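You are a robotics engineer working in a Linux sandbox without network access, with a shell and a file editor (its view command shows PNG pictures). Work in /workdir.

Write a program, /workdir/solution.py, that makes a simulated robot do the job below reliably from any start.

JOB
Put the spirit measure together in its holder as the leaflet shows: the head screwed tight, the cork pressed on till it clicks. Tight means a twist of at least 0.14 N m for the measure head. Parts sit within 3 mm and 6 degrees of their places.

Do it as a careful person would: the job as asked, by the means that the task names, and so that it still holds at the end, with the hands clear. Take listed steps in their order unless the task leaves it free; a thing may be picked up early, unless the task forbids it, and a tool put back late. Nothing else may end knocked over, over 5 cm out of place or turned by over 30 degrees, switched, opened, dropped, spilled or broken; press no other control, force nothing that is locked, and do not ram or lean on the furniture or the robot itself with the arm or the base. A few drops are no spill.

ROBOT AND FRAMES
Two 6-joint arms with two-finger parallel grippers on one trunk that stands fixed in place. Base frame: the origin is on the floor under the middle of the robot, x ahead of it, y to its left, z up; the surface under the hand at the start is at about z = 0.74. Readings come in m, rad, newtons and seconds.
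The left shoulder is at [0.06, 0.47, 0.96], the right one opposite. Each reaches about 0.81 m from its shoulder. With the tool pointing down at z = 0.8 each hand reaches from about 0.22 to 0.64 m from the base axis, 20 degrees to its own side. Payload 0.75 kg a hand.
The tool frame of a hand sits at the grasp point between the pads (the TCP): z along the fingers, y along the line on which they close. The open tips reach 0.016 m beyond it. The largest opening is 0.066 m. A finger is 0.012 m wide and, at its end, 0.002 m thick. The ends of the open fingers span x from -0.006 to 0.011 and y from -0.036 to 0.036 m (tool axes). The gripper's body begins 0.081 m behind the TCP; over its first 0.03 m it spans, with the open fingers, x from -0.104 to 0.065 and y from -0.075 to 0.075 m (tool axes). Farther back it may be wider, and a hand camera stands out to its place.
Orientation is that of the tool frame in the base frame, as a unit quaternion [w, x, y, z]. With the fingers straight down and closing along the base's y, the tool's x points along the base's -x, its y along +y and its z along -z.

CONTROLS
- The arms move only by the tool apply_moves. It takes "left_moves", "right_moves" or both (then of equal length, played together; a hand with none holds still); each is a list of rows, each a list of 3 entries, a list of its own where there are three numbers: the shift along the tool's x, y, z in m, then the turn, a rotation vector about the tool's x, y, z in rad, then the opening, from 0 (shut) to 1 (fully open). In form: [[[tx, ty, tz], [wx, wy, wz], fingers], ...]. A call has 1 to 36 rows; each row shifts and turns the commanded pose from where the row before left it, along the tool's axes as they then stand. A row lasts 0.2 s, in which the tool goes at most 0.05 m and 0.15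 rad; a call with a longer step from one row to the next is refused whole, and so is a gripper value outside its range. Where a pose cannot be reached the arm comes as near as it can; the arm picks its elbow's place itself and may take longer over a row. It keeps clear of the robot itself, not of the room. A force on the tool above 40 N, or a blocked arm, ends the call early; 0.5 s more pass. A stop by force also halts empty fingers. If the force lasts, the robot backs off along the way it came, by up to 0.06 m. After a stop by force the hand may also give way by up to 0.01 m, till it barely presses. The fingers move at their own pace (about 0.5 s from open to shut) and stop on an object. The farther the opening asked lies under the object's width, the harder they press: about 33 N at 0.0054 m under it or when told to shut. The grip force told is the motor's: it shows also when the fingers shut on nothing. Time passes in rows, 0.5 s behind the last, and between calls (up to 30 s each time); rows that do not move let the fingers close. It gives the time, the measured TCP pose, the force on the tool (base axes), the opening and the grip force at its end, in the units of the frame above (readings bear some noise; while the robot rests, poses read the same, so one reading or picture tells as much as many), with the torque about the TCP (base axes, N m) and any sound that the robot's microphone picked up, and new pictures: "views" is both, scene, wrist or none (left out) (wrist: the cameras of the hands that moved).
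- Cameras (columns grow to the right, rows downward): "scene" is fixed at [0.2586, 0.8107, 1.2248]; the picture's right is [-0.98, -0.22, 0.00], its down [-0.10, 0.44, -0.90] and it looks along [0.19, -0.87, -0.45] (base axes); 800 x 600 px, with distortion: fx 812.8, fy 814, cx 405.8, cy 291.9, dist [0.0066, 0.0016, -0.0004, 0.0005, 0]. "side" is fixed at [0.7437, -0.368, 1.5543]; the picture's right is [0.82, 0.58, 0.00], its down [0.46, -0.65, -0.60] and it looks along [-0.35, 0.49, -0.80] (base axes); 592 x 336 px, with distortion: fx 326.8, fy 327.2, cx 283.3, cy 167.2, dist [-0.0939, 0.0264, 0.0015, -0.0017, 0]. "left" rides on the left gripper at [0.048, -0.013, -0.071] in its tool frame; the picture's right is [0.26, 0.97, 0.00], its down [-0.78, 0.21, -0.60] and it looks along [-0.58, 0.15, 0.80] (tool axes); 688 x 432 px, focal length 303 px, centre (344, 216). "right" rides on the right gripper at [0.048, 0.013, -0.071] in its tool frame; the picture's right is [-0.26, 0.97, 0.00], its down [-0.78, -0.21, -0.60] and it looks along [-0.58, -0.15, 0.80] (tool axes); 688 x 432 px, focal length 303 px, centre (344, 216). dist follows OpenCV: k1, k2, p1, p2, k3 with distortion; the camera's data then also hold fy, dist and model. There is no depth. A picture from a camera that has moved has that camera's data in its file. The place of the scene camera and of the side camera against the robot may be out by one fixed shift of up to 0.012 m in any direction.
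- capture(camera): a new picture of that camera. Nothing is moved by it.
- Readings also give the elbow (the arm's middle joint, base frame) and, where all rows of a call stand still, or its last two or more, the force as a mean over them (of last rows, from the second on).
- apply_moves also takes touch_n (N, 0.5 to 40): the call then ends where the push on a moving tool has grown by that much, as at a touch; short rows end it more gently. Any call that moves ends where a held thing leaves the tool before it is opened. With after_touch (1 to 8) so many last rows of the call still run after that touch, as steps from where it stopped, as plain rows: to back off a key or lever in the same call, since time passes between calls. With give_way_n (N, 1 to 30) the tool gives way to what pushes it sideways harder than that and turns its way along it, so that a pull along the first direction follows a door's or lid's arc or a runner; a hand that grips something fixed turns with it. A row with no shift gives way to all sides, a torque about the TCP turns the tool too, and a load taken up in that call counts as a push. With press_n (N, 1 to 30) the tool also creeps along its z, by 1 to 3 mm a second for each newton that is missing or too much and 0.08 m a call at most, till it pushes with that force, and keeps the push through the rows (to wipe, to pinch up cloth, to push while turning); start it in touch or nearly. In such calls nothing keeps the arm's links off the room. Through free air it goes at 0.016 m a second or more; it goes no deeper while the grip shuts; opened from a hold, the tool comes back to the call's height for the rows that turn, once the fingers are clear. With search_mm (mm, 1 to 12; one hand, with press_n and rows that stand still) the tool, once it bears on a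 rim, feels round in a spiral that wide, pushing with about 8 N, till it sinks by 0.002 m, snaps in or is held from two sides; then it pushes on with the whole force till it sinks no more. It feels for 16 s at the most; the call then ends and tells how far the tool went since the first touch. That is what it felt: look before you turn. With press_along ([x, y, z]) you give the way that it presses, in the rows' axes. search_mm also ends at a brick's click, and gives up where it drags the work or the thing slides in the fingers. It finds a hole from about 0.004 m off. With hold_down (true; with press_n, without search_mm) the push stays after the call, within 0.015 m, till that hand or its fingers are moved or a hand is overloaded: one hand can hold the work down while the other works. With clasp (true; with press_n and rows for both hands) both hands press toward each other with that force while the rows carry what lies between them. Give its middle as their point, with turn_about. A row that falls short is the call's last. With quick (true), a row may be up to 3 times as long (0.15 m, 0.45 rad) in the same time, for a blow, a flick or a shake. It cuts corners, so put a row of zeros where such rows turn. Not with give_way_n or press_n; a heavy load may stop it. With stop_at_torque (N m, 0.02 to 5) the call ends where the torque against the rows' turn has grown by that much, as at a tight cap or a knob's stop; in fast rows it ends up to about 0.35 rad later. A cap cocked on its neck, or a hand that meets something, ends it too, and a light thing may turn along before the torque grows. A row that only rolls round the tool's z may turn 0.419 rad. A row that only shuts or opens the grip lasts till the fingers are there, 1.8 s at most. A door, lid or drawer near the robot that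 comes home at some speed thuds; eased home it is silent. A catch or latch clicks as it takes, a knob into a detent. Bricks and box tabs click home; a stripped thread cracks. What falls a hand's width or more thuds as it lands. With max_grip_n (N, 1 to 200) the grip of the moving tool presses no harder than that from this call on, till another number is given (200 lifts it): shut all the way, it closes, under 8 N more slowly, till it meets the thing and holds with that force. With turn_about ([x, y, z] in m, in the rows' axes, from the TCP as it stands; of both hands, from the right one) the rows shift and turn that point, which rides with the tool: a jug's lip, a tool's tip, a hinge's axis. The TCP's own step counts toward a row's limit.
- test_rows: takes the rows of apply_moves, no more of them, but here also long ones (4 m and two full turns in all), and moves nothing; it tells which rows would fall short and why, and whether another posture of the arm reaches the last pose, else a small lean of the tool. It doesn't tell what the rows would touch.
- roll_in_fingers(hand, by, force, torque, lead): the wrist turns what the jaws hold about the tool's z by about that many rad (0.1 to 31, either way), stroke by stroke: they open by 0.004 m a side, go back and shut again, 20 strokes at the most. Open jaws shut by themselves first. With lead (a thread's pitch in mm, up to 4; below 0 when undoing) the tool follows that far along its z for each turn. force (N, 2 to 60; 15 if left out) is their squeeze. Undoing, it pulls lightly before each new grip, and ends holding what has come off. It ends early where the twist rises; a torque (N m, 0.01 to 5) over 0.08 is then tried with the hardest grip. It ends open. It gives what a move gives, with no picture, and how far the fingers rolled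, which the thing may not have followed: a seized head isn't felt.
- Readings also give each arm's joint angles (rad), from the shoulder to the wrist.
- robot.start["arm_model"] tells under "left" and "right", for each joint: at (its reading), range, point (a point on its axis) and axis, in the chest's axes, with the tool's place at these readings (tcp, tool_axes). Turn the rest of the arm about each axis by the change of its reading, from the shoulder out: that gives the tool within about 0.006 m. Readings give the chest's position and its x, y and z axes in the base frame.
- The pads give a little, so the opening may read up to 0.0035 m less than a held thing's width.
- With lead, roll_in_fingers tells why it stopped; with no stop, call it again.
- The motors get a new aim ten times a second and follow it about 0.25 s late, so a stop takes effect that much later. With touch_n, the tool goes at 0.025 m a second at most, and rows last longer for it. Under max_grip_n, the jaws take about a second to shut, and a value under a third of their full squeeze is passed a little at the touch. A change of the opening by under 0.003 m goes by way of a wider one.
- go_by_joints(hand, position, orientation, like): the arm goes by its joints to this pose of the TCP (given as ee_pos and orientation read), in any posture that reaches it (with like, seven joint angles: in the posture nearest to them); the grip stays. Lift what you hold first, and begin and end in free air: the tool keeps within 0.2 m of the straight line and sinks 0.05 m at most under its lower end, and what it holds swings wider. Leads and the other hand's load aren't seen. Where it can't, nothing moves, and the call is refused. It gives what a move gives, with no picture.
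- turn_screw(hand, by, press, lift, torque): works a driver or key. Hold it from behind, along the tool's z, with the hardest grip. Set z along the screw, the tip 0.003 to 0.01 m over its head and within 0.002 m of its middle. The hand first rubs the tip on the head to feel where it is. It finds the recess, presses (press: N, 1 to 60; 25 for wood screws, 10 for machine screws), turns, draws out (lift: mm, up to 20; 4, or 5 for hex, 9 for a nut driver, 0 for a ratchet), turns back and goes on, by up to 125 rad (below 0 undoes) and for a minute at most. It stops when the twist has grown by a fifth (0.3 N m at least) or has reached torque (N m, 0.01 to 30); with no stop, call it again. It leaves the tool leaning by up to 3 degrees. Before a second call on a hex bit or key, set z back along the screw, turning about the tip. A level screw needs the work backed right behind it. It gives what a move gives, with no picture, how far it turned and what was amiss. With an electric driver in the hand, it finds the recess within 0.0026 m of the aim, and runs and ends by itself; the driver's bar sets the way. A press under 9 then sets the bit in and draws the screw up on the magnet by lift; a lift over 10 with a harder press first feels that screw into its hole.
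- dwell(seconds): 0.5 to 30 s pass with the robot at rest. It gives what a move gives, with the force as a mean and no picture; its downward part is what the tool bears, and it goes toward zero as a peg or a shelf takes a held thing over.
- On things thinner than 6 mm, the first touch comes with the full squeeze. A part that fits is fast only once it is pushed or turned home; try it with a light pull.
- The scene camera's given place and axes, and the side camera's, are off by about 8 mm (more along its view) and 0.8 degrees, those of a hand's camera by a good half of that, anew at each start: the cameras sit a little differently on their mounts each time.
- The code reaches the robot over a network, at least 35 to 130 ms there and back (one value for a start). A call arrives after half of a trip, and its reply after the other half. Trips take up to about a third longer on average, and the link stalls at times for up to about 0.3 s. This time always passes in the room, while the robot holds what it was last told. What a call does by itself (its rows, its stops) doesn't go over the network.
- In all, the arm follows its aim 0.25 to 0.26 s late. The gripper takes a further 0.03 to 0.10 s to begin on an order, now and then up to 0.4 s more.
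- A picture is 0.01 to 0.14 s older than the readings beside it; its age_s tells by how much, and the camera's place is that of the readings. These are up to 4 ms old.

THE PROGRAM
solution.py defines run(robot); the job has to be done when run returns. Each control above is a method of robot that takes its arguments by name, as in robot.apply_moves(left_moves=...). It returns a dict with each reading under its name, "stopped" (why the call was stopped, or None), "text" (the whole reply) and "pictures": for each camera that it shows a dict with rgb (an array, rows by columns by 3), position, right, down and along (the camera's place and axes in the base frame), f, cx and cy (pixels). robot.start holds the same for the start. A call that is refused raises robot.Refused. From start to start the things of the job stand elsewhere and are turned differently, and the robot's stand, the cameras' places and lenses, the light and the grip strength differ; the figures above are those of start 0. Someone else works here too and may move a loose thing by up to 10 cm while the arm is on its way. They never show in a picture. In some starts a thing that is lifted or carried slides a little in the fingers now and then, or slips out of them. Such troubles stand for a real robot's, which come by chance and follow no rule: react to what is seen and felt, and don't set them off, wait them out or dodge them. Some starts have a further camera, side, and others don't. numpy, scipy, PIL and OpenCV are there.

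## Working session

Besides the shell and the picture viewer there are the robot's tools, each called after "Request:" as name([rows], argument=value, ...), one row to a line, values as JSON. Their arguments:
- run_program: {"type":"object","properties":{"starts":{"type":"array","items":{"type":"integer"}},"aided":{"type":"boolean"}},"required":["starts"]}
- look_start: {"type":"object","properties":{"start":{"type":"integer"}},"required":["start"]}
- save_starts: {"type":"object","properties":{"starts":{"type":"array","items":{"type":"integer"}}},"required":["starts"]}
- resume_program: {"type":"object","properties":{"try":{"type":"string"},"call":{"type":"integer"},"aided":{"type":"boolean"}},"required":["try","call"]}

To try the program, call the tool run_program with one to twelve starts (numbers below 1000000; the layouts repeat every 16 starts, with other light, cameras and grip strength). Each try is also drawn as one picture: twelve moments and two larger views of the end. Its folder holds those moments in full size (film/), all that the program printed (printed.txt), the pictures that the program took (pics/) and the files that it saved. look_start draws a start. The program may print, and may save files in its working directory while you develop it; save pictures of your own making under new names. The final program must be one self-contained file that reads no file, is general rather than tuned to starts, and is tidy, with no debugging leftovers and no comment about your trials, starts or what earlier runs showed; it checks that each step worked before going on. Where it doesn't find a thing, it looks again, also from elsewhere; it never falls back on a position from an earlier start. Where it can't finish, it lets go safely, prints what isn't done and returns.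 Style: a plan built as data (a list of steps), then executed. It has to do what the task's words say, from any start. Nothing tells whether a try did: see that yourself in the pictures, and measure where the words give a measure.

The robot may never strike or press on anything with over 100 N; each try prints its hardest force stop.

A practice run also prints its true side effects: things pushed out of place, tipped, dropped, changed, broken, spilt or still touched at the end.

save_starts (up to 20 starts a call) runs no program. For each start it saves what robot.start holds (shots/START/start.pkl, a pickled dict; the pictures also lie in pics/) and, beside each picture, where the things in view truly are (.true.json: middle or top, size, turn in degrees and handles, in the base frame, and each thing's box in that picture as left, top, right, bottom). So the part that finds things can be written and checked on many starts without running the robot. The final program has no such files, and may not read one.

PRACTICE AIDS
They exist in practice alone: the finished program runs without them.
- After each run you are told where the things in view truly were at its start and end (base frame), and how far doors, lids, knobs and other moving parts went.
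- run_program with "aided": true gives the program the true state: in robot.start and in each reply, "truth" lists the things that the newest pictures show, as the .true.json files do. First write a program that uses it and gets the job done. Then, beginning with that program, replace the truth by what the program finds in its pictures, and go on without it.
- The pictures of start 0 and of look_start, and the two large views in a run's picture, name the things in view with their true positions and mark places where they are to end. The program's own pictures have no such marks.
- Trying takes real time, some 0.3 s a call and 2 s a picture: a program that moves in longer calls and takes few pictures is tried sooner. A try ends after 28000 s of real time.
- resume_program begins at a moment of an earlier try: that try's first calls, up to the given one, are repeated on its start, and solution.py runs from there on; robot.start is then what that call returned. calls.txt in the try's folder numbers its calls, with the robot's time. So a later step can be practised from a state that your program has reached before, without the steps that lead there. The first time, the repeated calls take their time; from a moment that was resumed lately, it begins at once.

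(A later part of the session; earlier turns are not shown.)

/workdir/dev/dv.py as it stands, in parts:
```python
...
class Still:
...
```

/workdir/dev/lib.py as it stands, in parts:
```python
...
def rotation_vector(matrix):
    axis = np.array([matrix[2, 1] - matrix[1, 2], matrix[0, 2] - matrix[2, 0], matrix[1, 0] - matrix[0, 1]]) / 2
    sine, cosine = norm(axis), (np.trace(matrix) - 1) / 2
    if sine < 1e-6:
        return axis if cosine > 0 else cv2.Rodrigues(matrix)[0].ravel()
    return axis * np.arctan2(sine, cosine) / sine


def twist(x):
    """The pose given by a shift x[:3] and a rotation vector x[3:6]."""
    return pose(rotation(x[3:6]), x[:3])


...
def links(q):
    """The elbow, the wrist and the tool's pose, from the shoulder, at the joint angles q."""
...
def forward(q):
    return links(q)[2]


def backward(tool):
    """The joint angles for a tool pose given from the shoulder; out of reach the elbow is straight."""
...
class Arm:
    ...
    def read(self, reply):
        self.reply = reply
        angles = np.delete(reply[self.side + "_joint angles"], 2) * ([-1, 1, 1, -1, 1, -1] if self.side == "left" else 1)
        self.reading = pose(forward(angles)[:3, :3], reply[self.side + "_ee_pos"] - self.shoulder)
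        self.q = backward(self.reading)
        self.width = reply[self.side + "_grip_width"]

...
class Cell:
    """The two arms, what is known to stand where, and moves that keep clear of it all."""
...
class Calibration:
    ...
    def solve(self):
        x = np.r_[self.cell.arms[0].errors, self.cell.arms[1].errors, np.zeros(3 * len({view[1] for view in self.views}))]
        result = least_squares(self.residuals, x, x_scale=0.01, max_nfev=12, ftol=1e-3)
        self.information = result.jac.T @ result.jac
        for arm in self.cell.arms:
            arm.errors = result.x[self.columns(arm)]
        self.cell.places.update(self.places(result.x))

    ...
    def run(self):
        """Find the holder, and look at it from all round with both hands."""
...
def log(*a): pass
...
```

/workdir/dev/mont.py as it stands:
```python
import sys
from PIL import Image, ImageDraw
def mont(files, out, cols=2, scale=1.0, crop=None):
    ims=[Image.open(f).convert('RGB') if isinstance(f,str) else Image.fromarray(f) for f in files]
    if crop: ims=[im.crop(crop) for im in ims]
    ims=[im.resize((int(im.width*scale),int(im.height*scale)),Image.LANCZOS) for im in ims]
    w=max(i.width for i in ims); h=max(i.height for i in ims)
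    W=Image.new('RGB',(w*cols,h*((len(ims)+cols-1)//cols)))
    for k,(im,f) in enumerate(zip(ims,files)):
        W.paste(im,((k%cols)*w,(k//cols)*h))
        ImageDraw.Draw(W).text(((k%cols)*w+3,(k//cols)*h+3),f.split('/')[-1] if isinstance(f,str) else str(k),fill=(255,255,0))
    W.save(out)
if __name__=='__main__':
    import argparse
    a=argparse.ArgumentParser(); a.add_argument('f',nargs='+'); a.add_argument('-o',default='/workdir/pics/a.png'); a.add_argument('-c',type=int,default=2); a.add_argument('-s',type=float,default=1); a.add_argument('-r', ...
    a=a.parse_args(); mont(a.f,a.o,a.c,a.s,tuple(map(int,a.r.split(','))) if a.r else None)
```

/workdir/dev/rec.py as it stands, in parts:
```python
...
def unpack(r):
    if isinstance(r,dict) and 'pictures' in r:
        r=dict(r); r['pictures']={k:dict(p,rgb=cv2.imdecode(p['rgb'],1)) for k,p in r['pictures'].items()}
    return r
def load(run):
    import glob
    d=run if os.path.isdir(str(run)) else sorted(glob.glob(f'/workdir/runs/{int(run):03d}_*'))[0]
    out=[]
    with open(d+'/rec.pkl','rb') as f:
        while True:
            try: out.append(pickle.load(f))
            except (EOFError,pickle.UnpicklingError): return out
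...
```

```bash
cd /workdir; cat > dev/lg.sh <<'EOF'
#!/bin/bash
# lg.sh run start [from-pattern] [lines]
f=$(ls -d /workdir/runs/$(printf %03d $1)_start$2*/ | head -1)log.txt
sed -n "/${3:-.}/,\$p" $f | head -${4:-60} | sed -E 's/ +/ /g; s/\[ /[/g; s/, /,/g; s/ \]/]/g' | cut -c1-170
EOF
chmod +x dev/lg.sh; dev/lg.sh 13 7 . 130; echo; dev/lg.sh 13 0 'fit body' 30
```

```text
search leaflet 0.8037397043683008
search board 0.8093725834422141
search seal 0.5547152704041608
search cork 0.7176842288161719
search head 0.4864269547127454
search plunger 0.5891207907675956
search chamber 0.5680234149280515
search body 0.42830291402791026
search spring 0.41847897274840945
CHECK step 1 call 51 t 112.0 cpu 39
fit body left 0.1 tilt 0.48 t 112.0
 sight body 0.35 [67. 182.] [0.7 -1.7 -0.5]
 sight body 0.41 [95. 227.] [-0. 0.4 -1.]
 creep [0.3 -0.3 0.8]
 creep [1.2 -1.3 1.8]
 creep [-1.6 1.4 -2.7]
 creep [-1.7 0.4 -5.1]
 grip body False 0.039 0.2
LOST body
find again body [np.float64(0.45767700143794476),np.float64(0.21692562564719003)] [[0. 0. 1.]
 [0.5881 0.2339 0.74]]
fit body left 0.1 tilt 0.48 t 150.4
 sight body 0.41 [80. 189.] [1.4 0.3 -0.5]
 sight body 0.4 [92. 221.] [0.3 -0.1 -0.7]
 creep [-0.9 -0.9 0.4]
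 creep [2.6 -1.9 2.9]
 creep [-1.5 -0.5 -3.3]
 creep [-0.2 -0.2 -1.4]
 grip body True 0.0175 26.0
 watch 25 [-0.22 -0.05 0.07] own [-0. 0.08 0.1]
 observe body tally [[97,226],[42,65],[120,191],[152,190]] from guess [-1. 1.2 -1.4] axis [0. -0.003] sway [0. 0. 0.] sd [0.25 0.27 0.21]
 creep [-1.3 -1.1 -1.5]
 creep [-1.6 1. -0.2]
 creep [1.7 -1.4 2.4]
 creep [0.3 -0.4 0.9]
 lower 0.0 [3.8 -2. 10.3] [-1.7,2.9,9.7]
 lower 0.0 [7. -3.1 10.2] [2.3,2.9,14.5]
 creep [0.3 -1.2 1.1]
 creep [-1.2 -0.6 -1.]
 creep [0.7 -0.5 0.8]
 creep [0.5 -1.1 0.3]
 observe body tally [[103,226],[34,64],[128,192],[128,158]] from guess [-0.9 0.2 0.3] axis [0.029 -0.016] sway [0. 0. 0.] sd [0.25 0.27 0.2]
 creep [-0.1 -0.2 -0.2]
 lower 0.0 [2. -1.9 9.5] [-11.1,7.3,7.4]
 lower 0.0 [3.7 -2.1 8.9] [-2.2,3.6,12.8]
 creep [-1.5 -0.2 -0.9]
 creep [-0.2 0.6 -1.4]
 observe body tally [[100,225],[43,60],[119,193],[145,182]] from guess [0.1 0.6 0.4] axis [0.028 -0.015] sway [0. 0. 0.] sd [0.24 0.27 0.19]
 creep [-1. 0.1 -1.1]
 creep [-1. 0.2 -2.4]
 creep [0.7 -0.6 1.]
 creep [0.8 -1. 1.7]
 lower 0.0 [-0.4 1.4 0.6] [-0.1,0.6,1.3]
 observe body tally [[97,222],[48,80],[111,190],[148,184]] from guess [0.2 -1.6 0.1] axis [0.009 0.012] sway [0. 0. 0.] sd [0.18 0.26 0.17]
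 in [-0.2 -0.2 0.7]
 observe body tally [[113,182],[42,53],[130,233],[152,197]] from guess [-0.2 -0.1 -1.1] axis [0.015 0.009] sway [0. 0. 0.] sd [0.21 0.23 0.17]
 seated [-0.2 -0.1 -1.1]
CHECK step 2 call 158 t 260.2 cpu 49
fit spring left 0.71 tilt 0.6 t 260.2
 sight spring 0.43 [23. 46.] [0.2 0.7 -0.1]
 sight spring 0.55 [39. 62.] [-1. 0.4 -0.1]
 creep [-1.2 -0. -2.6]
 creep [-2.3 -1.7 0.5]
 creep [0.5 -1.4 0.3]
 creep [-1. 1.6 -4.3]
 grip spring False 0.0325 0.1
LOST spring
find again spring [np.float64(0.42146753314364616),np.float64(0.3462864094768352)] [[0. 0. 1.]
 [0.6134 0.0813 0.74]]
fit spring left 0.69 tilt 0.6 t 308.1
 sight spring 0.47 [27. 50.] [0.5 -0.3 0.1]
 sight spring 0.52 [36. 62.] [-0.8 0.4 -0.2]
 creep [-0.3 -0.3 1.]
 creep [-3. 1.6 -4.4]
 creep [-2. 0.2 -1.3]
 creep [-0.1 -1.4 -0.]
 grip spring False 0.0319 0.0
LOST spring
find again spring [np.float64(0.41107626522288604),np.float64(0.19847201297386813)] [[0. 0. 1.]
 [0.6156 0.081 0.74]]
fit spring left 0.72 tilt 0.6 t 353.2
 sight spring 0.46 [25. 46.] [-1.6 0.2 0.]
 sight spring 0.52 [36. 62.] [-0.6 0.1 -0.3]
 creep [-2.5 2.2 -3.8]
 creep [-0.1 0.5 0.3]
 grip spring True 0.0114 9.2
 watch 25 [0.07 -0.24 0.08] own [-0.09 -0.01 0.06]
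 observe spring tally [[33,51],[24,41],[78,166],[8,18],[52,67],[82,147]] from guess [2.3 -0.2 -3.] axis [0.015 0.009] sway [-0.2 -0. -0.1] sd [0.46 0.38 0.33]
 creep [1.5 -1.3 1.9]
 creep [-0.3 0.5 -1.9]
 creep [-1.3 -0.7 -0.5]
 creep [0.1 -0.6 0.4]
 lower 42.0 [-0.6 0.2 1.6] [0.8,-0.6,3.0]
 lower 42.0 [-0. 0.8 -1.2] [1.0,-3.1,2.2]
 observe spring tally [[15,39],[48,70],[103,198],[3,8],[51,67],[78,140]] from guess [0.3 -1.4 1.4] axis [0.034 0.03] sway [-0.3 0.2 -0.2] sd [0.58 0.34 0.37]
 in [0.4 -0.7 42.4]
 observe spring tally [[0,0],[40,58],[84,153],[0,0],[55,68],[89,148]] from guess [-2. -2. -12.] axis [0.01 0.003] sway [0.3 0.3 -0.1] sd [2. 2. 2.]
 seated None
CHECK step 3 call 252 t 405.0 cpu 58
fit plunger right 0.28 tilt 0.73 t 405.0
 sight plunger 0.71 [42. 51.] [0.6 1.7 0.3]
 sight plunger 0.74 [53. 63.] [-0.2 -0.5 0.1]
 creep [0.3 0.1 1.4]
 creep [-0.5 -1.5 -0.3]
 creep [-0.4 -1. -1.3]
 creep [1.8 0.5 1.8]
 grip plunger False 0.0331 0.0
LOST plunger
find again plunger [np.float64(0.5942439199720944),np.float64(0.15430137165053545)] [[0. 0. 1.]
 [0.5005 -0.2747 0.74]]
fit plunger right 0.28 tilt 0.73 t 447.3
 sight plunger 0.71 [42. 51.] [0.1 0.6 0.2]
 sight plunger 0.72 [51. 63.] [-0.2 -0.7 0.1]
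 creep [0. -0.3 0.2]
 grip plunger True 0.0104 25.7
 watch 25 [-0.05 0.21 0.04] own [-0.08 -0.05 0.06]
 observe plunger tally [[15,30],[0,0],[41,93],[45,52],[0,0],[54,93]] from guess [0.4 -1.4 0.8] axis [-0.006 0.019] sway [0.1 0.1 -0.] sd [0.52 0.54 0.32]
 creep [-1. 0. 0.4]
 creep [0.6 0.6 2.3]
 creep [-0. 1.1 1.8]
 creep [1.5 0.8 2.9]
 lower 15.0 [0.1 -2.1 -2.4] [-4.6,-5.1,5.6]
 observe plunger tally [[2,3],[0,0],[32,68],[9,20],[5,7],[85,176]] from guess [3.4 0.6 -0.5] axis [-0.009 0.021] sway [0. -0.2 -0.] sd [1.23 0.9 0.41]
 in [3.4 -1.1 12.1]
 observe plunger tally [[3,10],[0,0],[33,81],[11,19],[14,25],[77,144]] from guess [-1.7 0.3 -0.1] axis [0.004 -0.002] sway [-0.2 0. -0.1] sd [0.75 0.78 0.45]
 seated [-1.5 0.2 -0.]
CHECK step 4 call 313 t 499.5 cpu 66
fit seal right 0.51 tilt 0.73 t 499.5
 sight seal 0.72 [85. 111.] [1.1 2.6 -1.5]
 sight seal 0.68 [101. 141.] [-0.2 0.1 -0.3]

fit body left 0.11 tilt 0.23 t 112.8
 sight body 0.63 [138. 212.] [-0.3 0.1 -0.5]
 sight body 0.63 [174. 267.] [0.4 -0. -0.5]
 creep [0. -0.2 -0.2]
 grip body True 0.0171 32.9
 watch 25 [0. -0.2 0.01] own [-0.07 0.01 0.12]
 observe body tally [[148,255],[184,217],[89,149],[140,216]] from guess [-1.1 -0.6 -0.1] axis [0.014 -0.025] sway [0. 0. 0.] sd [0.17 0.23 0.18]
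 observe body tally [[151,255],[182,214],[72,150],[129,180]] from guess [-1. 1. -8.6] axis [0.008 -0.007] sway [0. 0. 0.] sd [0.18 0.23 0.2]
 observe body tally [[143,258],[158,187],[59,157],[163,230]] from guess [-0.8 0.1 -0.2] axis [0.014 -0.003] sway [0. 0. 0.] sd [0.19 0.26 0.2]
 creep [0.8 -0. 1.]
 creep [-0.8 -0.1 -1.4]
 creep [0.2 0.2 -0.]
 lower 0.0 [4.9 -3.8 10.4] [2.3,-4.6,12.7]
 lower 0.0 [6.5 -4.4 10.4] [2.7,-3.9,16.6]
 creep [1.1 -0.8 0.7]
 creep [0.3 1.1 -0.7]
 creep [-1.1 0.8 -2.5]
 creep [-0.6 0.8 -1.5]
 observe body tally [[151,269],[158,178],[55,157],[132,190]] from guess [-4.7 3.6 0.2] axis [0.05 -0.03] sway [0. 0. 0.] sd [0.19 0.24 0.23]
 creep [1.2 -0.2 2.3]
 creep [0.4 -0.5 0.7]
 creep [0.1 -0. -0.]
 lower 0.0 [6.2 -1.6 10.6] [2.4,-2.3,14.1]
 lower 0.0 [7.7 -2. 10.8] [4.1,-2.5,13.4]
 creep [-1.3 0.6 -1.8]
 creep [-0.4 -0.2 -0.9]
 observe body tally [[147,286],[158,188],[99,188],[115,165]] from guess [-4.1 0.7 0.5] axis [0.111 -0.04] sway [0. 0. 0.] sd [0.18 0.22 0.22]
 creep [-0.9 0.2 1.]
 creep [0.9 0.2 -0.]
 creep [-0.1 0. -0.3]
```

```bash
cd /workdir/dev; cat > j1.py <<'EOF'
from dv import *
import sys
def track(d):
    L=rec.load(d); st=rec.unpack(L[0][2]); c=Cell(Still(st)); out={a.side:[] for a in c.arms}; n=0
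    for name,k,r in L[1:]:
        if name=='note': continue
        n+=1
        if not isinstance(r,dict) or name=='capture': continue
        for a in c.arms:
            q0=a.q; c0=backward(a.aim); a.read(r); rows=k.get(a.side+'_moves'); C=[]
            for t,w,g in rows or ():
                a.aim=a.aim@twist(np.r_[t,w]); C.append(backward(a.aim))
            if rows:
                out[a.side].append(dict(n=n,q0=q0,c0=c0,C=np.array(C),q=a.q,t=r['time'],w=a.width,F=r[a.side+'_contact_force'],M=r[a.side+'_moment'],p=a.reading[:3,3],stop=r['stopped']))
                if r['stopped'] or 'out of reach' in r['text']: a.aim=a.reading.copy()
    return out
if __name__=='__main__':
    T=track(sys.argv[1])[sys.argv[2]]; a,b=map(int,sys.argv[3:5])
    f=lambda v:' '.join(f'{x*1e3:6.1f}' for x in v)
    for e in T:
        if a<=e['n']<=b: print(e['n'],f"{len(e['C']):2d}",'dc',f(e['C'][-1]-e['c0']),'| dq',f(e['q']-e['q0']),'| lead',f(e['C'][-1]-e['q']))
    print(e['q'])
EOF
python j1.py ../runs/013_start7 left 52 72; python j1.py ../runs/013_start7 left 160 180; cat fric.py | head -40
```

```text
52  8 dc  188.0   70.5  -16.4  694.3 -474.5 -312.5 | dq  181.6   67.5  -26.8  688.6 -456.5 -312.8 | lead    1.6   -7.7    2.8  -10.7  -17.6   -0.4
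54  4 dc   39.6   70.7   -1.6    2.9 -116.6   70.3 | dq   40.7   68.9    8.0    4.1 -121.2   70.2 | lead    0.4   -5.9   -6.8  -11.9  -13.0   -0.3
56  5 dc   13.4   48.5  -17.5    8.5  -33.1   -4.0 | dq   15.5   43.0  -18.6    7.3  -32.2   -2.8 | lead   -1.7   -0.4   -5.8  -10.7  -13.9   -1.6
57  3 dc    2.5    7.8   45.7   23.5  -48.5  -31.7 | dq    5.1    8.3   35.1   23.7  -49.5  -29.5 | lead   -4.3   -1.0    4.8  -10.8  -12.9   -3.8
58  2 dc   -0.3   14.5  -39.2  -11.6   22.0   16.1 | dq   -0.0   14.4  -20.0   -4.3    8.8    5.0 | lead   -4.5   -1.0  -14.4  -18.1    0.4    7.3
59  3 dc  -14.7  -42.3  -32.0  -26.3   72.3   29.1 | dq  -13.1   -1.1  -35.2  -28.4   72.9   32.2 | lead   -6.2  -42.2  -11.1  -16.0   -0.1    4.2
60  2 dc   12.0   14.5   32.3   15.1  -46.8  -14.8 | dq    6.9   -0.3   17.2   12.0  -39.8  -10.0 | lead   -1.1  -27.3    4.0  -12.9   -7.1   -0.6
61  2 dc    6.7   17.3   17.3   13.3  -33.5  -14.6 | dq    7.8   -0.0   23.6   14.0  -35.8  -17.5 | lead   -2.2  -10.0   -2.3  -13.6   -4.7    2.3
62  3 dc  -16.0  -35.3  -57.7  -33.5   89.7   38.9 | dq  -13.2   -0.6  -53.8  -32.5   89.0   36.4 | lead   -5.0  -44.7   -6.2  -14.6   -4.0    4.8
63  3 dc   11.7   19.1   34.8   17.5  -53.0  -18.9 | dq    7.8   -1.0   27.1   15.0  -48.6  -12.9 | lead   -1.2  -24.6    1.5  -12.1   -8.5   -1.1
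64  2 dc    4.2   18.8   17.4   14.6  -33.9  -18.2 | dq    3.3    0.8   13.7   16.5  -36.2  -20.9 | lead   -0.3   -6.6    5.2  -14.0   -6.2    1.5
65  3 dc  -13.1  -49.1   -3.7  -18.8   52.4   18.5 | dq   -7.0   -6.2   -8.3  -15.7   48.2   16.0 | lead   -6.4  -49.5    9.7  -17.0   -2.0    4.1
66  2 dc   11.4   26.6   14.1   13.7  -40.9  -12.5 | dq    5.1   -2.2   16.2    8.0  -32.0   -6.8 | lead   -0.1  -20.7    7.6  -11.3  -10.9   -1.6
67  2 dc    2.3   22.5  -31.2   -4.6    6.8    8.1 | dq    3.0    7.2  -16.5    0.6   -0.3    2.5 | lead   -0.9   -5.5   -7.1  -16.4   -3.8    4.0
68  3 dc    0.0    0.0    0.0    0.0    0.0    0.0 | dq    0.3    0.7   -1.7   -0.5    0.8    1.0 | lead   -1.1   -6.1   -5.5  -15.9   -4.5    3.0
69  7 dc  -55.3 -193.6   77.2  -27.4  126.8    7.4 | dq  -52.0 -156.5   66.8  -27.3  124.6   10.4 | lead   -4.5  -43.2    4.9  -16.0   -2.4   -0.0
70  8 dc -213.1  219.8 -396.3 -119.1  389.9 -275.5 | dq -214.2  182.2 -384.5 -118.7  384.9 -276.8 | lead   -3.3   -5.7   -6.8  -16.3    2.6    1.2
72 14 dc  426.0 -189.0  274.6 -381.4  236.3 1270.4 | dq  422.8 -203.1  272.7 -381.2  243.0 1268.4 | lead   -0.1    8.4   -4.9  -16.5   -4.1    3.2
[-0.6163  0.4866  1.4605 -0.3856  0.8597  0.8052]
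160 16 dc  -83.0  189.5   11.3  630.4 -605.0 -1511.4 | dq  -74.8  149.6   15.6  624.2 -592.5 -1500.1 | lead   -8.5   -5.6    5.4  -12.7  -11.0   -6.2
162  4 dc    9.1  144.4 -164.1   -9.6   17.6    9.2 | dq    1.7  145.5 -156.6    0.5   20.1   -7.8 | lead   -1.1   -6.7   -2.1  -22.8  -13.6   10.8
164  5 dc    2.3   70.8  -86.2   -5.1   15.2    7.0 | dq    1.6   76.3  -94.2   -4.9   17.9    6.7 | lead   -0.4  -12.3    5.9  -23.0  -16.3   11.1
165  2 dc    1.1   21.7  -41.1   -4.1   19.2    5.4 | dq    2.7   23.2  -42.7   -6.4   18.5    8.1 | lead   -2.0  -13.7    7.4  -20.7  -15.6    8.3
166  2 dc   -5.6   15.7  -24.5    4.5    9.2   -8.0 | dq   -0.4   12.9  -17.2    1.3    2.2   -3.4 | lead   -7.1  -10.9    0.2  -17.5   -8.6    3.7
167  3 dc   -2.8  -62.8   41.1   -0.3   21.9   -1.0 | dq   -4.8  -22.7   36.1    0.5   18.6   -3.3 | lead   -5.1  -51.0    5.1  -18.3   -5.3    6.0
168  3 dc   10.4   44.1  -13.9   -6.3  -30.9   12.5 | dq    8.6    1.9   -4.7   -2.5  -22.0    9.8 | lead   -3.3   -8.8   -4.1  -22.0  -14.2    8.6
169  3 dc   -6.2   23.3  -28.3    5.8    5.5   -9.9 | dq   -0.8   26.7  -32.7    3.0   -0.9   -6.5 | lead   -8.8  -12.2    0.3  -19.2   -7.8    5.2
170  3 dc   -5.9  -69.6   45.0    2.3   25.0   -5.6 | dq   -7.2  -30.4   39.8    0.6   21.4   -5.2 | lead   -7.5  -51.5    5.5  -17.5   -4.2    4.9
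171  3 dc    9.0   45.4  -15.4   -4.8  -30.6   10.1 | dq    4.1    5.5  -11.1   -2.4  -21.6    9.2 | lead   -2.6  -11.6    1.2  -19.9  -13.2    5.7
172  2 dc   -7.4   21.1  -23.1    7.4    2.6  -12.3 | dq    0.2   17.6  -15.9    3.1   -1.8   -5.0 | lead  -10.2   -8.2   -6.0  -15.7   -8.9   -1.5
173  3 dc   -3.6  -58.5   21.1   -2.1   37.6    0.7 | dq   -3.4   -9.8    2.6   -1.9   42.3   -2.4 | lead  -10.3  -56.9   12.5  -15.9  -13.6    1.5
174  2 dc    7.0   41.9  -29.6   -5.2  -12.9    9.5 | dq   -0.3   -2.3   -4.7    0.6  -15.9    1.2 | lead   -3.0  -12.6  -12.4  -21.6  -10.5    9.9
175  3 dc    2.1   22.1  -23.9   -2.3    1.6    3.7 | dq    0.6   15.8  -22.9    0.7   -3.8    2.3 | lead   -1.6   -6.3  -13.4  -24.5   -5.1   11.3
176  3 dc    0.0    0.0    0.0    0.0    0.0    0.0 | dq    0.2    0.2    0.0   -0.2   -1.2    0.3 | lead   -1.8   -6.5  -13.4  -24.3   -3.9   10.9
177  7 dc  -15.5 -274.7  271.6   15.0    4.5  -25.3 | dq  -13.1 -235.4  254.5   12.9    8.8  -22.2 | lead   -4.2  -45.8    3.6  -22.2   -8.2    7.9
178  7 dc -227.7 -438.1  611.8  475.3 -229.9 -595.5 | dq -225.5 -438.3  605.7  480.0 -223.4 -600.2 | lead   -6.3  -45.6    9.8  -26.9  -14.7   12.5
180 11 dc  120.6  208.1 -736.8 -606.8 1125.0  579.7 | dq  104.6  168.4 -714.1 -610.9 1106.7  579.3 | lead    9.7   -5.9  -12.9  -22.7    3.6   12.9
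[-0.6163  0.4866  1.4605 -0.3856  0.8597  0.8052]
from kin import *
import pickle, kf, sys
L=pickle.load(open('../runs/004_start0/log.pkl','rb')); prev={}
rows={'left':[],'right':[]}
for r in L:
    s,cp,cR=r['cmd']; qm=ik(np.array(r[s+'_ee_pos']),qmat(r[s+'_orientation']),s); qc=ik(cp,cR,s)
    if qm is None: continue
    tau=kf.feat((s,qm,0,0,0,0)+(lambda p,R,J,e,w:(J,e,w,p,R))(*fk(qm,s,True)))
    if s in prev: rows[s].append((qc-qm,qm-prev[s],tau,qm))
    prev[s]=qm
for s in rows:
    E,D,Tq,Q=[np.array(a) for a in zip(*rows[s])]
    for j in range(6):
        ok=abs(D[:,j])>0.03; sg=np.sign(D[ok,j]); t=Tq[ok,j]
        A=np.c_[sg*0+1,sg]; c=np.linalg.lstsq(A,E[ok,j]*1e3,rcond=None)[0]; r=E[ok,j]*1e3-A@c
        A2=np.c_[sg*0+1,sg,t,sg*abs(t)]; c2=np.linalg.lstsq(A2,E[ok,j]*1e3,rcond=None)[0]; r2=E[ok,j]*1e3-A2@c2
        print(s,j,ok.sum(),'tau',np.round([t.min(),t.max()],1),np.round(c,1),'rms',r.std().round(1),'|',np.round(c2,2),'rms',r2.std().round(1))
    for j in (1,2):
        o=np.argsort(D[:,j]); print(j,[(round(D[i,j],2),round(E[i,j]*1e3),round(Tq[i,j],1)) for i in o][::2].__repr__().replace('np.float64',''))
```

```bash
cd /workdir; f(){ dev/lg.sh $@ | grep -v creep | sed -E 's/ sway.*//' ; echo; }; f 13 7 'fit seal' 90; f 13 2 'fit body' 150 | grep -v '^ sight\|watch'; f 13 6 'fit body' 160 | grep -v '^ sight\|watch'
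```

```text
head: invalid option -- 's'
Try 'head --help' for more information.
head: invalid option -- 'b'
Try 'head --help' for more information.
head: invalid option -- 'b'
Try 'head --help' for more information.
```

```bash
cd /workdir; f(){ dev/lg.sh "$@" | grep -v creep | sed -E 's/ sway.*//' ; echo; }; f 13 7 'fit seal' 90; f 13 2 'fit body' 150 | grep -v '^ sight\|watch'; f 13 6 'fit body' 160 | grep -v '^ sight\|watch'
```

```text
fit seal right 0.51 tilt 0.73 t 499.5
 sight seal 0.72 [85. 111.] [1.1 2.6 -1.5]
 sight seal 0.68 [101. 141.] [-0.2 0.1 -0.3]
 grip seal True 0.0403 5.2
 watch 25 [-0.04 0.18 0.11] own [-0.05 -0.09 0.03]
 observe seal tally [[34,64],[5,7],[56,114],[76,142],[7,8],[89,172]] from guess [-1. -3.1 2.3] axis [0.015 0.004]
 observe seal tally [[37,65],[3,6],[57,113],[80,143],[0,0],[80,135]] from guess [0.2 0.3 -0.3] axis [0.005 -0.002]
 observe seal tally [[39,62],[2,2],[29,73],[83,143],[8,8],[91,158]] from guess [-0.2 -0.7 -0.1] axis [0.007 0.005]
 lower 15.5 [1.4 2.3 4.9] [-6.7,-9.2,1.6]
 lower 15.5 [1.8 1.2 0.8] [4.4,4.9,4.5]
 observe seal tally [[13,41],[0,0],[25,47],[38,120],[133,162],[134,259]] from guess [0.9 -2.1 3.7] axis [-0.068 -0.11]
 in [0.9 0.9 16.1]
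 observe seal tally [[12,18],[0,0],[41,84],[28,36],[92,121],[108,222]] from guess [-0.5 -1.3 0.6] axis [0.009 -0.002]
 seated [-0.6 -1.6 0.6]
CHECK step 5 call 372 t 578.3 cpu 70
fit chamber left 0.3 tilt 0.23 t 578.3
 sight chamber 0.67 [128. 184.] [0. -0.2 -1.4]
 sight chamber 0.71 [173. 235.] [0.3 0.3 -0.1]
 grip chamber True 0.0405 10.2
 watch 25 [-0.21 -0.14 0.02] own [-0.06 0.04 0.08]
 observe chamber tally [[168,242],[134,161],[106,215],[53,82],[0,0],[63,116]] from guess [-0. 0.9 1.2] axis [0.026 0.008]
 observe chamber tally [[173,243],[144,162],[112,215],[55,83],[0,0],[59,116]] from guess [0.1 -0.5 0.1] axis [0.024 -0.013]
 observe chamber tally [[157,242],[110,126],[98,196],[46,82],[0,0],[60,116]] from guess [-0.1 0.3 0.2] axis [0.009 -0.008]
 observe chamber tally [[166,226],[178,215],[118,285],[35,64],[0,0],[40,87]] from guess [-0.3 -0.4 0.2] axis [-0.022 0.024]
 lower 0.0 [0.4 -0.6 2.] [0.9,-1.1,2.1]
 lower 0.0 [0.9 -0.6 0.7] [0.0,1.6,4.2]
 observe chamber tally [[128,181],[198,230],[133,292],[24,32],[0,0],[42,78]] from guess [-0.2 0.1 -0.5] axis [0.006 0.007]
 in [0.7 -0.5 0.2]
 observe chamber tally [[117,140],[147,177],[97,208],[40,84],[0,0],[52,116]] from guess [0.5 -0.2 0.4] axis [0.009 -0.008]
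 seated [0.4 -0.1 0.4]
CHECK step 6 call 427 t 650.9 cpu 76
fit head left 0.61 tilt 0.48 t 650.9
 sight head 0.4 [74. 178.] [2.5 -0.6 -1.6]
 sight head 0.41 [119. 218.] [1.6 -0.5 -2.6]
 grip head True 0.0503 10.0
 watch 25 [-0.1 -0.21 0.05] own [-0.04 0.07 0.05]
 observe head tally [[129,226],[16,21],[54,111],[37,81],[0,0],[53,113]] from guess [-1.6 3.9 -0.6] axis [0.018 -0.024]
 observe head tally [[124,226],[14,16],[43,104],[38,81],[0,0],[56,112]] from guess [0.2 -0.2 -0.2] axis [0.018 -0.014]
 observe head tally [[124,226],[9,9],[26,89],[37,83],[0,0],[53,112]] from guess [-0.1 0.4 -0.2] axis [0.009 0.001]
 observe head tally [[127,226],[13,14],[35,99],[43,82],[0,0],[56,103]] from guess [-0.2 -0.4 0.4] axis [0.011 -0.002]
 lower 5.0 [-0.5 0. -1.6] [-0.5,0.4,3.5]
 observe head tally [[128,223],[19,25],[51,106],[39,81],[0,0],[44,85]] from guess [0.3 0.3 0.1] axis [0.007 0.]
 in [0.1 0.2 3.5]
 observe head tally [[112,184],[19,27],[49,76],[72,118],[0,0],[50,86]] from guess [0.2 0.3 3.3] axis [0.004 0.002]
 seated [0.2 0.3 3.3]
CHECK step 7 call 487 t 728.9 cpu 81

fit body left 0.23 tilt 0.6 t 104.0
 grip body False 0.0389 0.1
LOST body
find again body [np.float64(0.530470632123422),np.float64(0.32053642701249235)] [[0. 0. 1.]
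 [0.5652 0.026 0.74]]
fit body left 0.22 tilt 0.6 t 142.8
 grip body True 0.0174 25.0
 observe body tally [[143,316],[34,45],[91,193],[166,240]] from guess [-0.2 0.9 -0.] axis [-0. -0.]
 lower 0.0 [3. -2.3 9.8] [-6.5,9.8,4.2]
 lower 0.0 [2.3 -1.9 3.5] [2.4,-1.0,2.1]
 observe body tally [[170,321],[32,52],[92,224],[136,199]] from guess [-0.9 0.6 -0.6] axis [0.026 -0.032]
 lower 0.0 [0.5 -0.3 6.1] [1.4,-1.1,2.2]
 lower 0.0 [2. -2.2 9.6] [-6.5,10.3,5.0]
 observe body tally [[139,321],[34,56],[96,225],[138,185]] from guess [-0.3 0. 0.4] axis [0.024 -0.034]
 lower 0.0 [0.1 -0.1 6.3] [2.0,-2.6,1.7]
 lower 0.0 [2.2 -1.7 9.2] [-5.7,9.7,4.3]
 observe body tally [[144,311],[30,52],[93,223],[132,178]] from guess [-0.2 0.4 -0.3] axis [0.029 -0.032]
 lower 0.0 [3.1 0. 8.9] [-5.8,8.8,4.0]
 lower 0.0 [5.6 -2.4 8.6] [5.0,-4.2,10.2]
 observe body tally [[142,311],[39,59],[81,226],[126,172]] from guess [-5.5 2. 1.2] axis [0.098 -0.058]
 lower 0.0 [1.1 -0.3 3.9] [2.0,-2.3,2.6]
 lower 0.0 [0.1 0.4 1.2] [-4.5,6.8,1.8]
 observe body tally [[154,314],[75,119],[91,217],[148,198]] from guess [-0. -0.7 -0.1] axis [0.095 -0.038]
 in [0.1 -0.3 1.1]
 observe body tally [[77,233],[87,119],[49,232],[142,201]] from guess [-1.7 -0.2 -0.9] axis [0.092 -0.019]
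 seated None
CHECK step 2 call 203 t 290.5 cpu 50
fit spring right 0.39 tilt 0.35 t 290.5
 grip spring True 0.0109 10.9
 observe spring tally [[7,17],[0,0],[57,123],[23,41],[48,58],[109,178]] from guess [0.9 -0.3 2.7] axis [0.004 -0.013]
 lower 42.0 [1.8 -0.2 -0.2] [0.8,1.6,3.5]
 observe spring tally [[4,6],[0,0],[49,113],[15,23],[82,103],[123,209]] from guess [-0.6 -1. -0.3] axis [0.067 0.08]
 in [0.5 -1.2 41.7]
 observe spring tally [[0,0],[0,0],[66,123],[0,0],[79,94],[104,177]] from guess [-2. -2. -12.] axis [-0.001 0.]
 seated None
CHECK step 3 call 245 t 345.7 cpu 52
fit plunger right 0.1 tilt 0.35 t 345.7
 grip plunger True 0.0106 24.9
 observe plunger tally [[15,30],[0,0],[60,129],[45,53],[28,33],[71,128]] from guess [0.7 -1.3 1.2] axis [-0.041 -0.03]
 observe plunger tally [[21,34],[0,0],[66,124],[41,52],[53,59],[97,147]] from guess [-0.5 -0.3 -0.2] axis [0.036 0.041]
 observe plunger tally [[12,29],[0,0],[67,123],[40,53],[42,47],[84,143]] from guess [0.1 0.2 -0.] axis [-0.032 -0.02]
 observe plunger tally [[18,32],[0,0],[71,122],[40,53],[42,46],[70,131]] from guess [0.1 0.5 -1.] axis [-0.006 0.002]
 lower 15.0 [-0.6 0.7 -0.9] [3.0,2.4,2.6]
 observe plunger tally [[1,3],[0,0],[60,109],[12,17],[86,96],[121,204]] from guess [-1.1 -1.7 0.5] axis [0.027 0.026]
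 in [-1.6 -1.1 14.8]
 observe plunger tally [[3,11],[0,0],[59,113],[6,21],[89,109],[100,172]] from guess [0.5 -2.3 1.2] axis [-0.009 0.009]
 seated None
CHECK step 4 call 290 t 396.0 cpu 57
fit seal right 0.33 tilt 0.48 t 396.0
 grip seal True 0.0403 5.5
 observe seal tally [[19,33],[6,10],[63,116],[88,161],[19,21],[81,144]] from guess [-1.2 -2.7 3.1] axis [-0.007 0.009]
 observe seal tally [[20,34],[5,8],[58,107],[86,161],[25,34],[80,153]] from guess [-0.2 0.1 0.1] axis [-0.005 0.005]
 observe seal tally [[19,33],[0,0],[43,85],[78,170],[54,70],[99,174]] from guess [-0.5 -0.9 0.7] axis [0.003 0.018]
STOP right stopped in row 9 (right hand): the held thing left the tool; the commanded pose is now the measured one []
LOST seal
find again seal [np.float64(0.08738304183597793)] [[0. 0. 1.]
 [0.4704 -0.0495 0.748]]
find again seal [np.float64(0.15794242566702768)] [[0. 0. 1.]
 [0.488 -0.376 0.758]]
find again seal [np.float64(0.1838437003667267)] [[0. 0. 1.]
 [0.448 0.094 0.74]]
Traceback (most recent call last):
 File "solution.py",line 1554,in run
 try: f(cell,*a); break
 ~^^^^^^^^^
 File "solution.py",line 1499,in fit_part
 insert(cell,part,choice)
 ~~~~~~^^^^^^^^^^^^^^^^^^^^
 File "solution.py",line 1487,in insert
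 if lower(cell,arm,part,part.release * MM) < 2.5 * MM:
 ~~~~~^^^^^^^^^^^^^^^^^^^^^^^^^^^^^^^^^^^^
 File "solution.py",line 1467,in lower
 arm.slide(goal,end,step=0.003,beyond=beyond,free=False)
 ~~~~~~~~~^^^^^^^^^^^^^^^^^^^^^^^^^^^^^^^^^^^^^^^^^^^^^^^^^^
 File "solution.py",line 267,in slide
 return self.send(aims + aims[-1:],**options)

fit body left 0.17 tilt 0.6 t 113.7
LOST body
find again body [np.float64(0.48399784533917245),np.float64(0.24491553997647067)] [[0. 0. 1.]
 [0.4614 0.3309 0.74]]
fit body left 0.21 tilt 0.6 t 137.1
 grip body True 0.0172 29.2
 observe body tally [[113,284],[33,47],[126,210],[138,228]] from guess [-0.9 -0.9 -1.3] axis [-0.039 -0.002]
 observe body tally [[109,281],[39,46],[144,213],[155,209]] from guess [0.5 -0.3 0.1] axis [0.019 -0.008]
 observe body tally [[116,285],[29,49],[146,216],[139,201]] from guess [-0. 0.5 0.3] axis [0.005 0.002]
 lower 0.0 [0.6 -1.2 5.3] [0.8,0.0,3.0]
 lower 0.0 [0.8 -1.1 2.3] [0.4,0.2,2.3]
 observe body tally [[99,283],[62,128],[119,213],[150,226]] from guess [-0.4 -0.7 -0.1] axis [-0.025 0.039]
 in [0.4 -1.7 2.2]
 observe body tally [[124,223],[122,154],[164,254],[146,225]] from guess [-0.2 0.1 -0.9] axis [0.008 0.004]
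 seated [-0.2 0.1 -0.9]
CHECK step 2 call 101 t 191.4 cpu 49
fit spring right 0.34 tilt 0.35 t 191.4
 grip spring False 0.0319 0.0
LOST spring
find again spring [np.float64(0.417160336035221),np.float64(0.19398911590150086)] [[0. 0. 1.]
 [0.5401 -0.1492 0.74]]
fit spring right 0.34 tilt 0.35 t 235.4
 grip spring False 0.0319 0.1
LOST spring
find again spring [np.float64(0.44024723378995195),np.float64(0.27948601438654314)] [[0. 0. 1.]
 [0.5405 -0.1481 0.74]]
fit spring right 0.34 tilt 0.35 t 278.4
 grip spring True 0.0113 10.7
 observe spring tally [[12,28],[0,0],[72,144],[29,43],[67,75],[104,194]] from guess [2.9 3.1 -1.8] axis [-0.012 0.015]
 lower 42.0 [1.6 2. 2.6] [2.8,1.4,8.0]
 lower 42.0 [1.3 2.3 1.9] [2.8,4.4,8.4]
 observe spring tally [[4,17],[0,0],[74,144],[27,45],[86,100],[124,218]] from guess [-1.8 -2.6 2.7] axis [0.025 0.059]
 in [-0.1 -0.2 46.7]
 observe spring tally [[0,0],[0,0],[71,144],[0,1],[112,132],[125,194]] from guess [-2. -2. -12.] axis [0.003 0.005]
 seated None
CHECK step 3 call 197 t 337.3 cpu 60
fit plunger right 0.12 tilt 0.35 t 337.3
 grip plunger True 0.0105 29.4
 observe plunger tally [[20,34],[0,0],[68,147],[39,47],[39,47],[77,138]] from guess [-2.2 -1.6 0.8] axis [0.023 0.009]
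 observe plunger tally [[14,32],[0,0],[68,147],[44,54],[36,41],[71,133]] from guess [0.4 0.5 -0.4] axis [-0.004 0.003]
 lower 15.0 [-0.6 -0.6 -0.3] [1.0,1.5,1.9]
 observe plunger tally [[1,1],[0,0],[62,135],[10,43],[70,83],[123,192]] from guess [0.5 -3.2 2.2] axis [-0.031 -0.004]
 in [-0.2 -0.2 14.8]
 observe plunger tally [[4,11],[0,0],[63,138],[8,26],[90,106],[103,175]] from guess [-0.6 -3.8 1.5] axis [-0.004 0.001]
 seated None
CHECK step 4 call 230 t 384.4 cpu 64
fit seal right 0.36 tilt 0.35 t 384.4
 grip seal True 0.0403 3.2
 observe seal tally [[21,48],[33,40],[59,112],[105,174],[86,102],[111,182]] from guess [-0.7 -1.1 3.9] axis [0.014 0.009]
 observe seal tally [[23,46],[29,39],[55,108],[100,174],[102,127],[117,189]] from guess [-0.1 -0.1 0.3] axis [0.013 0.015]
 observe seal tally [[26,47],[27,37],[59,109],[86,173],[75,92],[116,176]] from guess [-0.1 0.2 -0.4] axis [-0.012 -0.019]
 observe seal tally [[27,46],[17,31],[53,94],[106,174],[89,105],[108,187]] from guess [-0.3 -0.4 0.4] axis [-0.008 -0.015]
 lower 15.5 [1.3 1. 9.] [0.4,1.4,3.0]
 lower 15.5 [1.9 2.9 6.4] [1.5,1.3,2.5]
 observe seal tally [[29,46],[10,14],[44,82],[108,173],[89,109],[108,191]] from guess [-0.3 -0.8 0.5] axis [0.004 0.002]
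 lower 15.5 [1.6 1.4 2.4] [-0.1,-0.3,6.5]
 lower 15.5 [2.3 1.6 1.8] [0.7,-1.2,12.9]
 observe seal tally [[15,31],[5,12],[25,59],[68,144],[190,230],[153,291]] from guess [-0.4 -1.6 1.1] axis [-0.052 0.009]
 in [1.6 0.1 18.4]
 observe seal tally [[14,20],[7,12],[56,98],[33,45],[174,200],[147,266]] from guess [-1.1 0.3 0.5] axis [0.016 0.004]
 seated [-0.9 -0. 0.5]
CHECK step 5 call 300 t 474.9 cpu 69
fit chamber left 0.39 tilt 0.6 t 474.9
 grip chamber True 0.0412 7.9
STOP left stopped in row 8 (left hand): the held thing left the tool; the commanded pose is now the measured one []
LOST chamber
find again chamber [np.float64(0.24312290561109817),np.float64(0.30023913749023123)] [[-1. 0. 0.]
 [0.4806 0.0113 0.769]]
Traceback (most recent call last):
 File "solution.py",line 1554,in run
 try: f(cell,*a); break
 ~^^^^^^^^^
 File "solution.py",line 1495,in fit_part
 raise Trouble(f"the {part.name} cannot be reached")
<run_path>.Trouble: the chamber cannot be reached
```

```bash
cd /workdir/dev; cat > j2.py <<'EOF'
from j1 import *
def jac(q):
    T=forward(q); J=[]
    for e in np.eye(6):
        U=forward(q+1e-6*e); J.append(np.r_[(U-T)[:3,3],rotation_vector(U[:3,:3]@T[:3,:3].T)]/1e-6)
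    return np.array(J).T
def grav(q):
    def pe(q):
        e,w,T=links(q); return 9.81*(0.5*e[2]*.7+0.5*e[2]+0.8*(e[2]+w[2])/2+0.4*w[2]+0.8*(T[2,3]-T[2,2]*.12))
    return np.array([pe(q+1e-6*e)-pe(q) for e in np.eye(6)])/1e-6
def data(d):
    out={}
    for side,T in track(d).items():
        R=[]
        for e in T:
            if e['stop']: break
            C=np.vstack([e['c0'],e['C']]); dC=np.diff(C,axis=0); mv=np.abs(dC).max(1)>1e-7
            if not mv.any(): continue
            last=dC[mv][-1]; run=np.zeros(6)
            for j in range(6):
                for v in dC[mv][::-1,j]:
                    if v*last[j]<=0: break
                    run[j]+=v
            p=forward(e['q'])[:3,3]; X=np.eye(6); X[:3,3:]=-np.array([[0,-p[2],p[1]],[p[2],0,-p[0]],[-p[1],p[0],0]])
            R.append(dict(e,lead=e['C'][-1]-e['q'],last=last,run=run,dq=e['q']-e['q0'],G=np.linalg.solve(jac(e['q']),X),tau=grav(e['q'])))
        out[side]=R
    return out
if __name__=='__main__':
  for d in sorted(glob.glob('../runs/013_*')):
    for side,R in data(d).items():
        A,b,jj=[],[],[]
        for e in R:
            for j in range(6):
                if abs(e['run'][j])>[.015,.06,.035,.015,.02,.015][j] and abs(e['dq'][j])>.004:
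                    a=np.zeros(6+6*4); a[:6]=e['G'][j]; s=np.sign(e['run'][j]); a[6+j]=s; a[12+j]=e['tau'][j]*(j in(1,2,3,4)); a[18+j]=s*min(abs(e['last'][j]),.03); a[24+j]=s*abs(e['tau'][j])*(j in (1,2))
                    A.append(a); b.append(e['lead'][j]); jj.append(j)
        A,b,jj=np.array(A),np.array(b),np.array(jj); w=np.ones(len(b))
        if len(b)<100: continue
        for _ in range(10):
            x=np.linalg.lstsq(A*w[:,None],b*w,rcond=1e-6)[0]; r=b-A@x; w=1/np.sqrt(1+(r/.002)**2)
        f=lambda v:' '.join(f'{x*1e3:5.1f}' for x in v)
        print(d[-3:],side[0],'D',f(x[:6]),'| w',f(x[6:12]),'| g',f(x[13:17]),'| v',np.round(x[18:24],2),'| wl',f(x[25:27]),'| mad',f([1.48*np.median(abs(r[jj==j])) for j in range(6)]))
    st=rec.load(d)[0][2]; print('     ',st['left_ee_pos'],st['left_orientation'],st['right_ee_pos'],st['right_orientation'])
EOF
python j2.py; grep -l go_by_joints *.py
```

```text
rt0 l D  -3.4   1.9   3.3  14.0  16.6  -0.8 | w  -3.3  14.3  20.2   1.2   1.2   5.6 | g   1.5   2.1  21.2  65.8 | v [ 0.2  -0.14 -0.26  0.02  0.18 -0.01] | wl   0.8  -1.4 | mad   1.6   3.0   6.0   1.3   4.0   2.0
      [0.3505, 0.2288, 1.0258] [-0.003, 0.001, 1.0, 0.004] [0.3497, -0.0544, 0.9788] [-0.004, 0.0, 1.0, -0.006]
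t10 r D  -1.0   1.1  -0.7 -10.7  13.2  -1.8 | w   3.3   9.2  12.5  -1.0   4.2  -2.7 | g   2.9   0.6  21.4   3.5 | v [-0.04  0.09  0.01  0.14 -0.05  0.23] | wl   1.0  -1.1 | mad   1.9   2.8   5.7   4.4   2.5   5.0
      [0.3438, 0.0861, 1.0335] [-0.004, 0.0, 1.0, 0.006] [0.3527, -0.2243, 0.9971] [-0.004, -0.001, 1.0, -0.004]
rt2 l D  -1.9   1.9  -0.4  15.5   7.2   0.8 | w   1.4   1.0  14.9   1.7   1.6   3.7 | g   1.9   2.6  13.2  14.5 | v [-0.04  0.15  0.24  0.03  0.04 -0.02] | wl   1.7  -2.3 | mad   1.7   6.6   6.8   2.1   4.6   2.6
rt2 r D  -2.7  -1.0   2.0 -17.9  18.1  -0.2 | w   1.7  -0.5  13.8   2.3   4.0   3.5 | g   2.5   2.8  -5.4  -5.0 | v [-0.02  0.21  0.04  0.11 -0.05 -0.02] | wl   1.7  -1.4 | mad   1.7   3.3   5.3   3.5   3.3   3.7
      [0.2653, 0.1177, 1.072] [-0.003, 0.002, 1.0, 0.005] [0.3297, -0.1275, 0.9991] [-0.003, -0.001, 1.0, -0.005]
rt3 l D  -2.9   1.4   3.0  16.3  17.5   2.2 | w   2.7  -5.4  -6.3   0.0   4.1   2.5 | g   2.1   2.6  26.9   3.8 | v [-0.04 -0.08 -0.1   0.09  0.11  0.05] | wl   2.8   3.7 | mad   3.0   4.3   7.4   4.7   4.2   4.4
rt3 r D  18.0 -18.9  -3.9 -42.2 -84.7  34.1 | w   0.7 -17.8 -82.1  86.6   1.0   9.3 | g  -1.5   1.6 -171.7  -5.3 | v [-0.28  0.01 -0.29  0.89  0.15  1.93] | wl   3.4  21.9 | mad   9.5   6.7  22.3 274.1  10.8 105.6
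      [0.3493, 0.2304, 1.0816] [-0.004, 0.001, 1.0, 0.003] [0.3403, -0.0969, 1.0106] [-0.004, -0.001, 1.0, -0.006]
rt6 l D  -1.2   1.9   0.2  14.6   9.7  -0.6 | w   2.6   7.0   6.8  -0.3   8.9  -0.3 | g   1.8   2.3  15.1  20.0 | v [-0.06  0.13  0.16  0.09 -0.17  0.16] | wl   1.1  -0.7 | mad   2.9   3.1   6.2   2.8   5.3   5.4
rt6 r D  -2.4  -0.4   1.7 -17.3  13.8  -1.5 | w   3.2  10.1  12.6   0.4   5.7   4.5 | g   2.0   2.4  16.0   7.0 | v [ 0.04  0.02  0.07  0.09 -0.04 -0.02] | wl   1.3  -1.2 | mad   2.4   3.1   6.3   3.9   4.4   4.7
      [0.3352, 0.1133, 0.9854] [-0.004, 0.001, 1.0, 0.004] [0.3341, -0.1177, 1.018] [-0.003, 0.0, 1.0, -0.004]
rt7 l D  -2.6  -2.0   0.3 -12.4  12.2   1.2 | w   1.8   7.0  18.7   1.4   6.5   3.4 | g   2.3   1.2  17.0  23.6 | v [ 0.06  0.05 -0.1   0.06 -0.06 -0.02] | wl   1.1  -2.1 | mad   2.0   4.0   5.5   2.9   3.8   3.9
rt7 r D  -2.0  -1.8   0.6 -14.3  14.9   0.2 | w   2.4  -1.5  -4.6   4.1   1.4   4.5 | g   2.5   2.0  25.8  12.2 | v [ 0.03  0.37 -0.04 -0.11  0.13 -0.03] | wl   1.4   2.8 | mad   3.1   4.6   6.8   3.4   4.5   5.1
      [0.3243, 0.7166, 0.9776] [-0.013, 0.0, 1.0, -0.012] [0.3184, -0.1546, 1.0339] [-0.004, -0.001, 1.0, -0.004]
```

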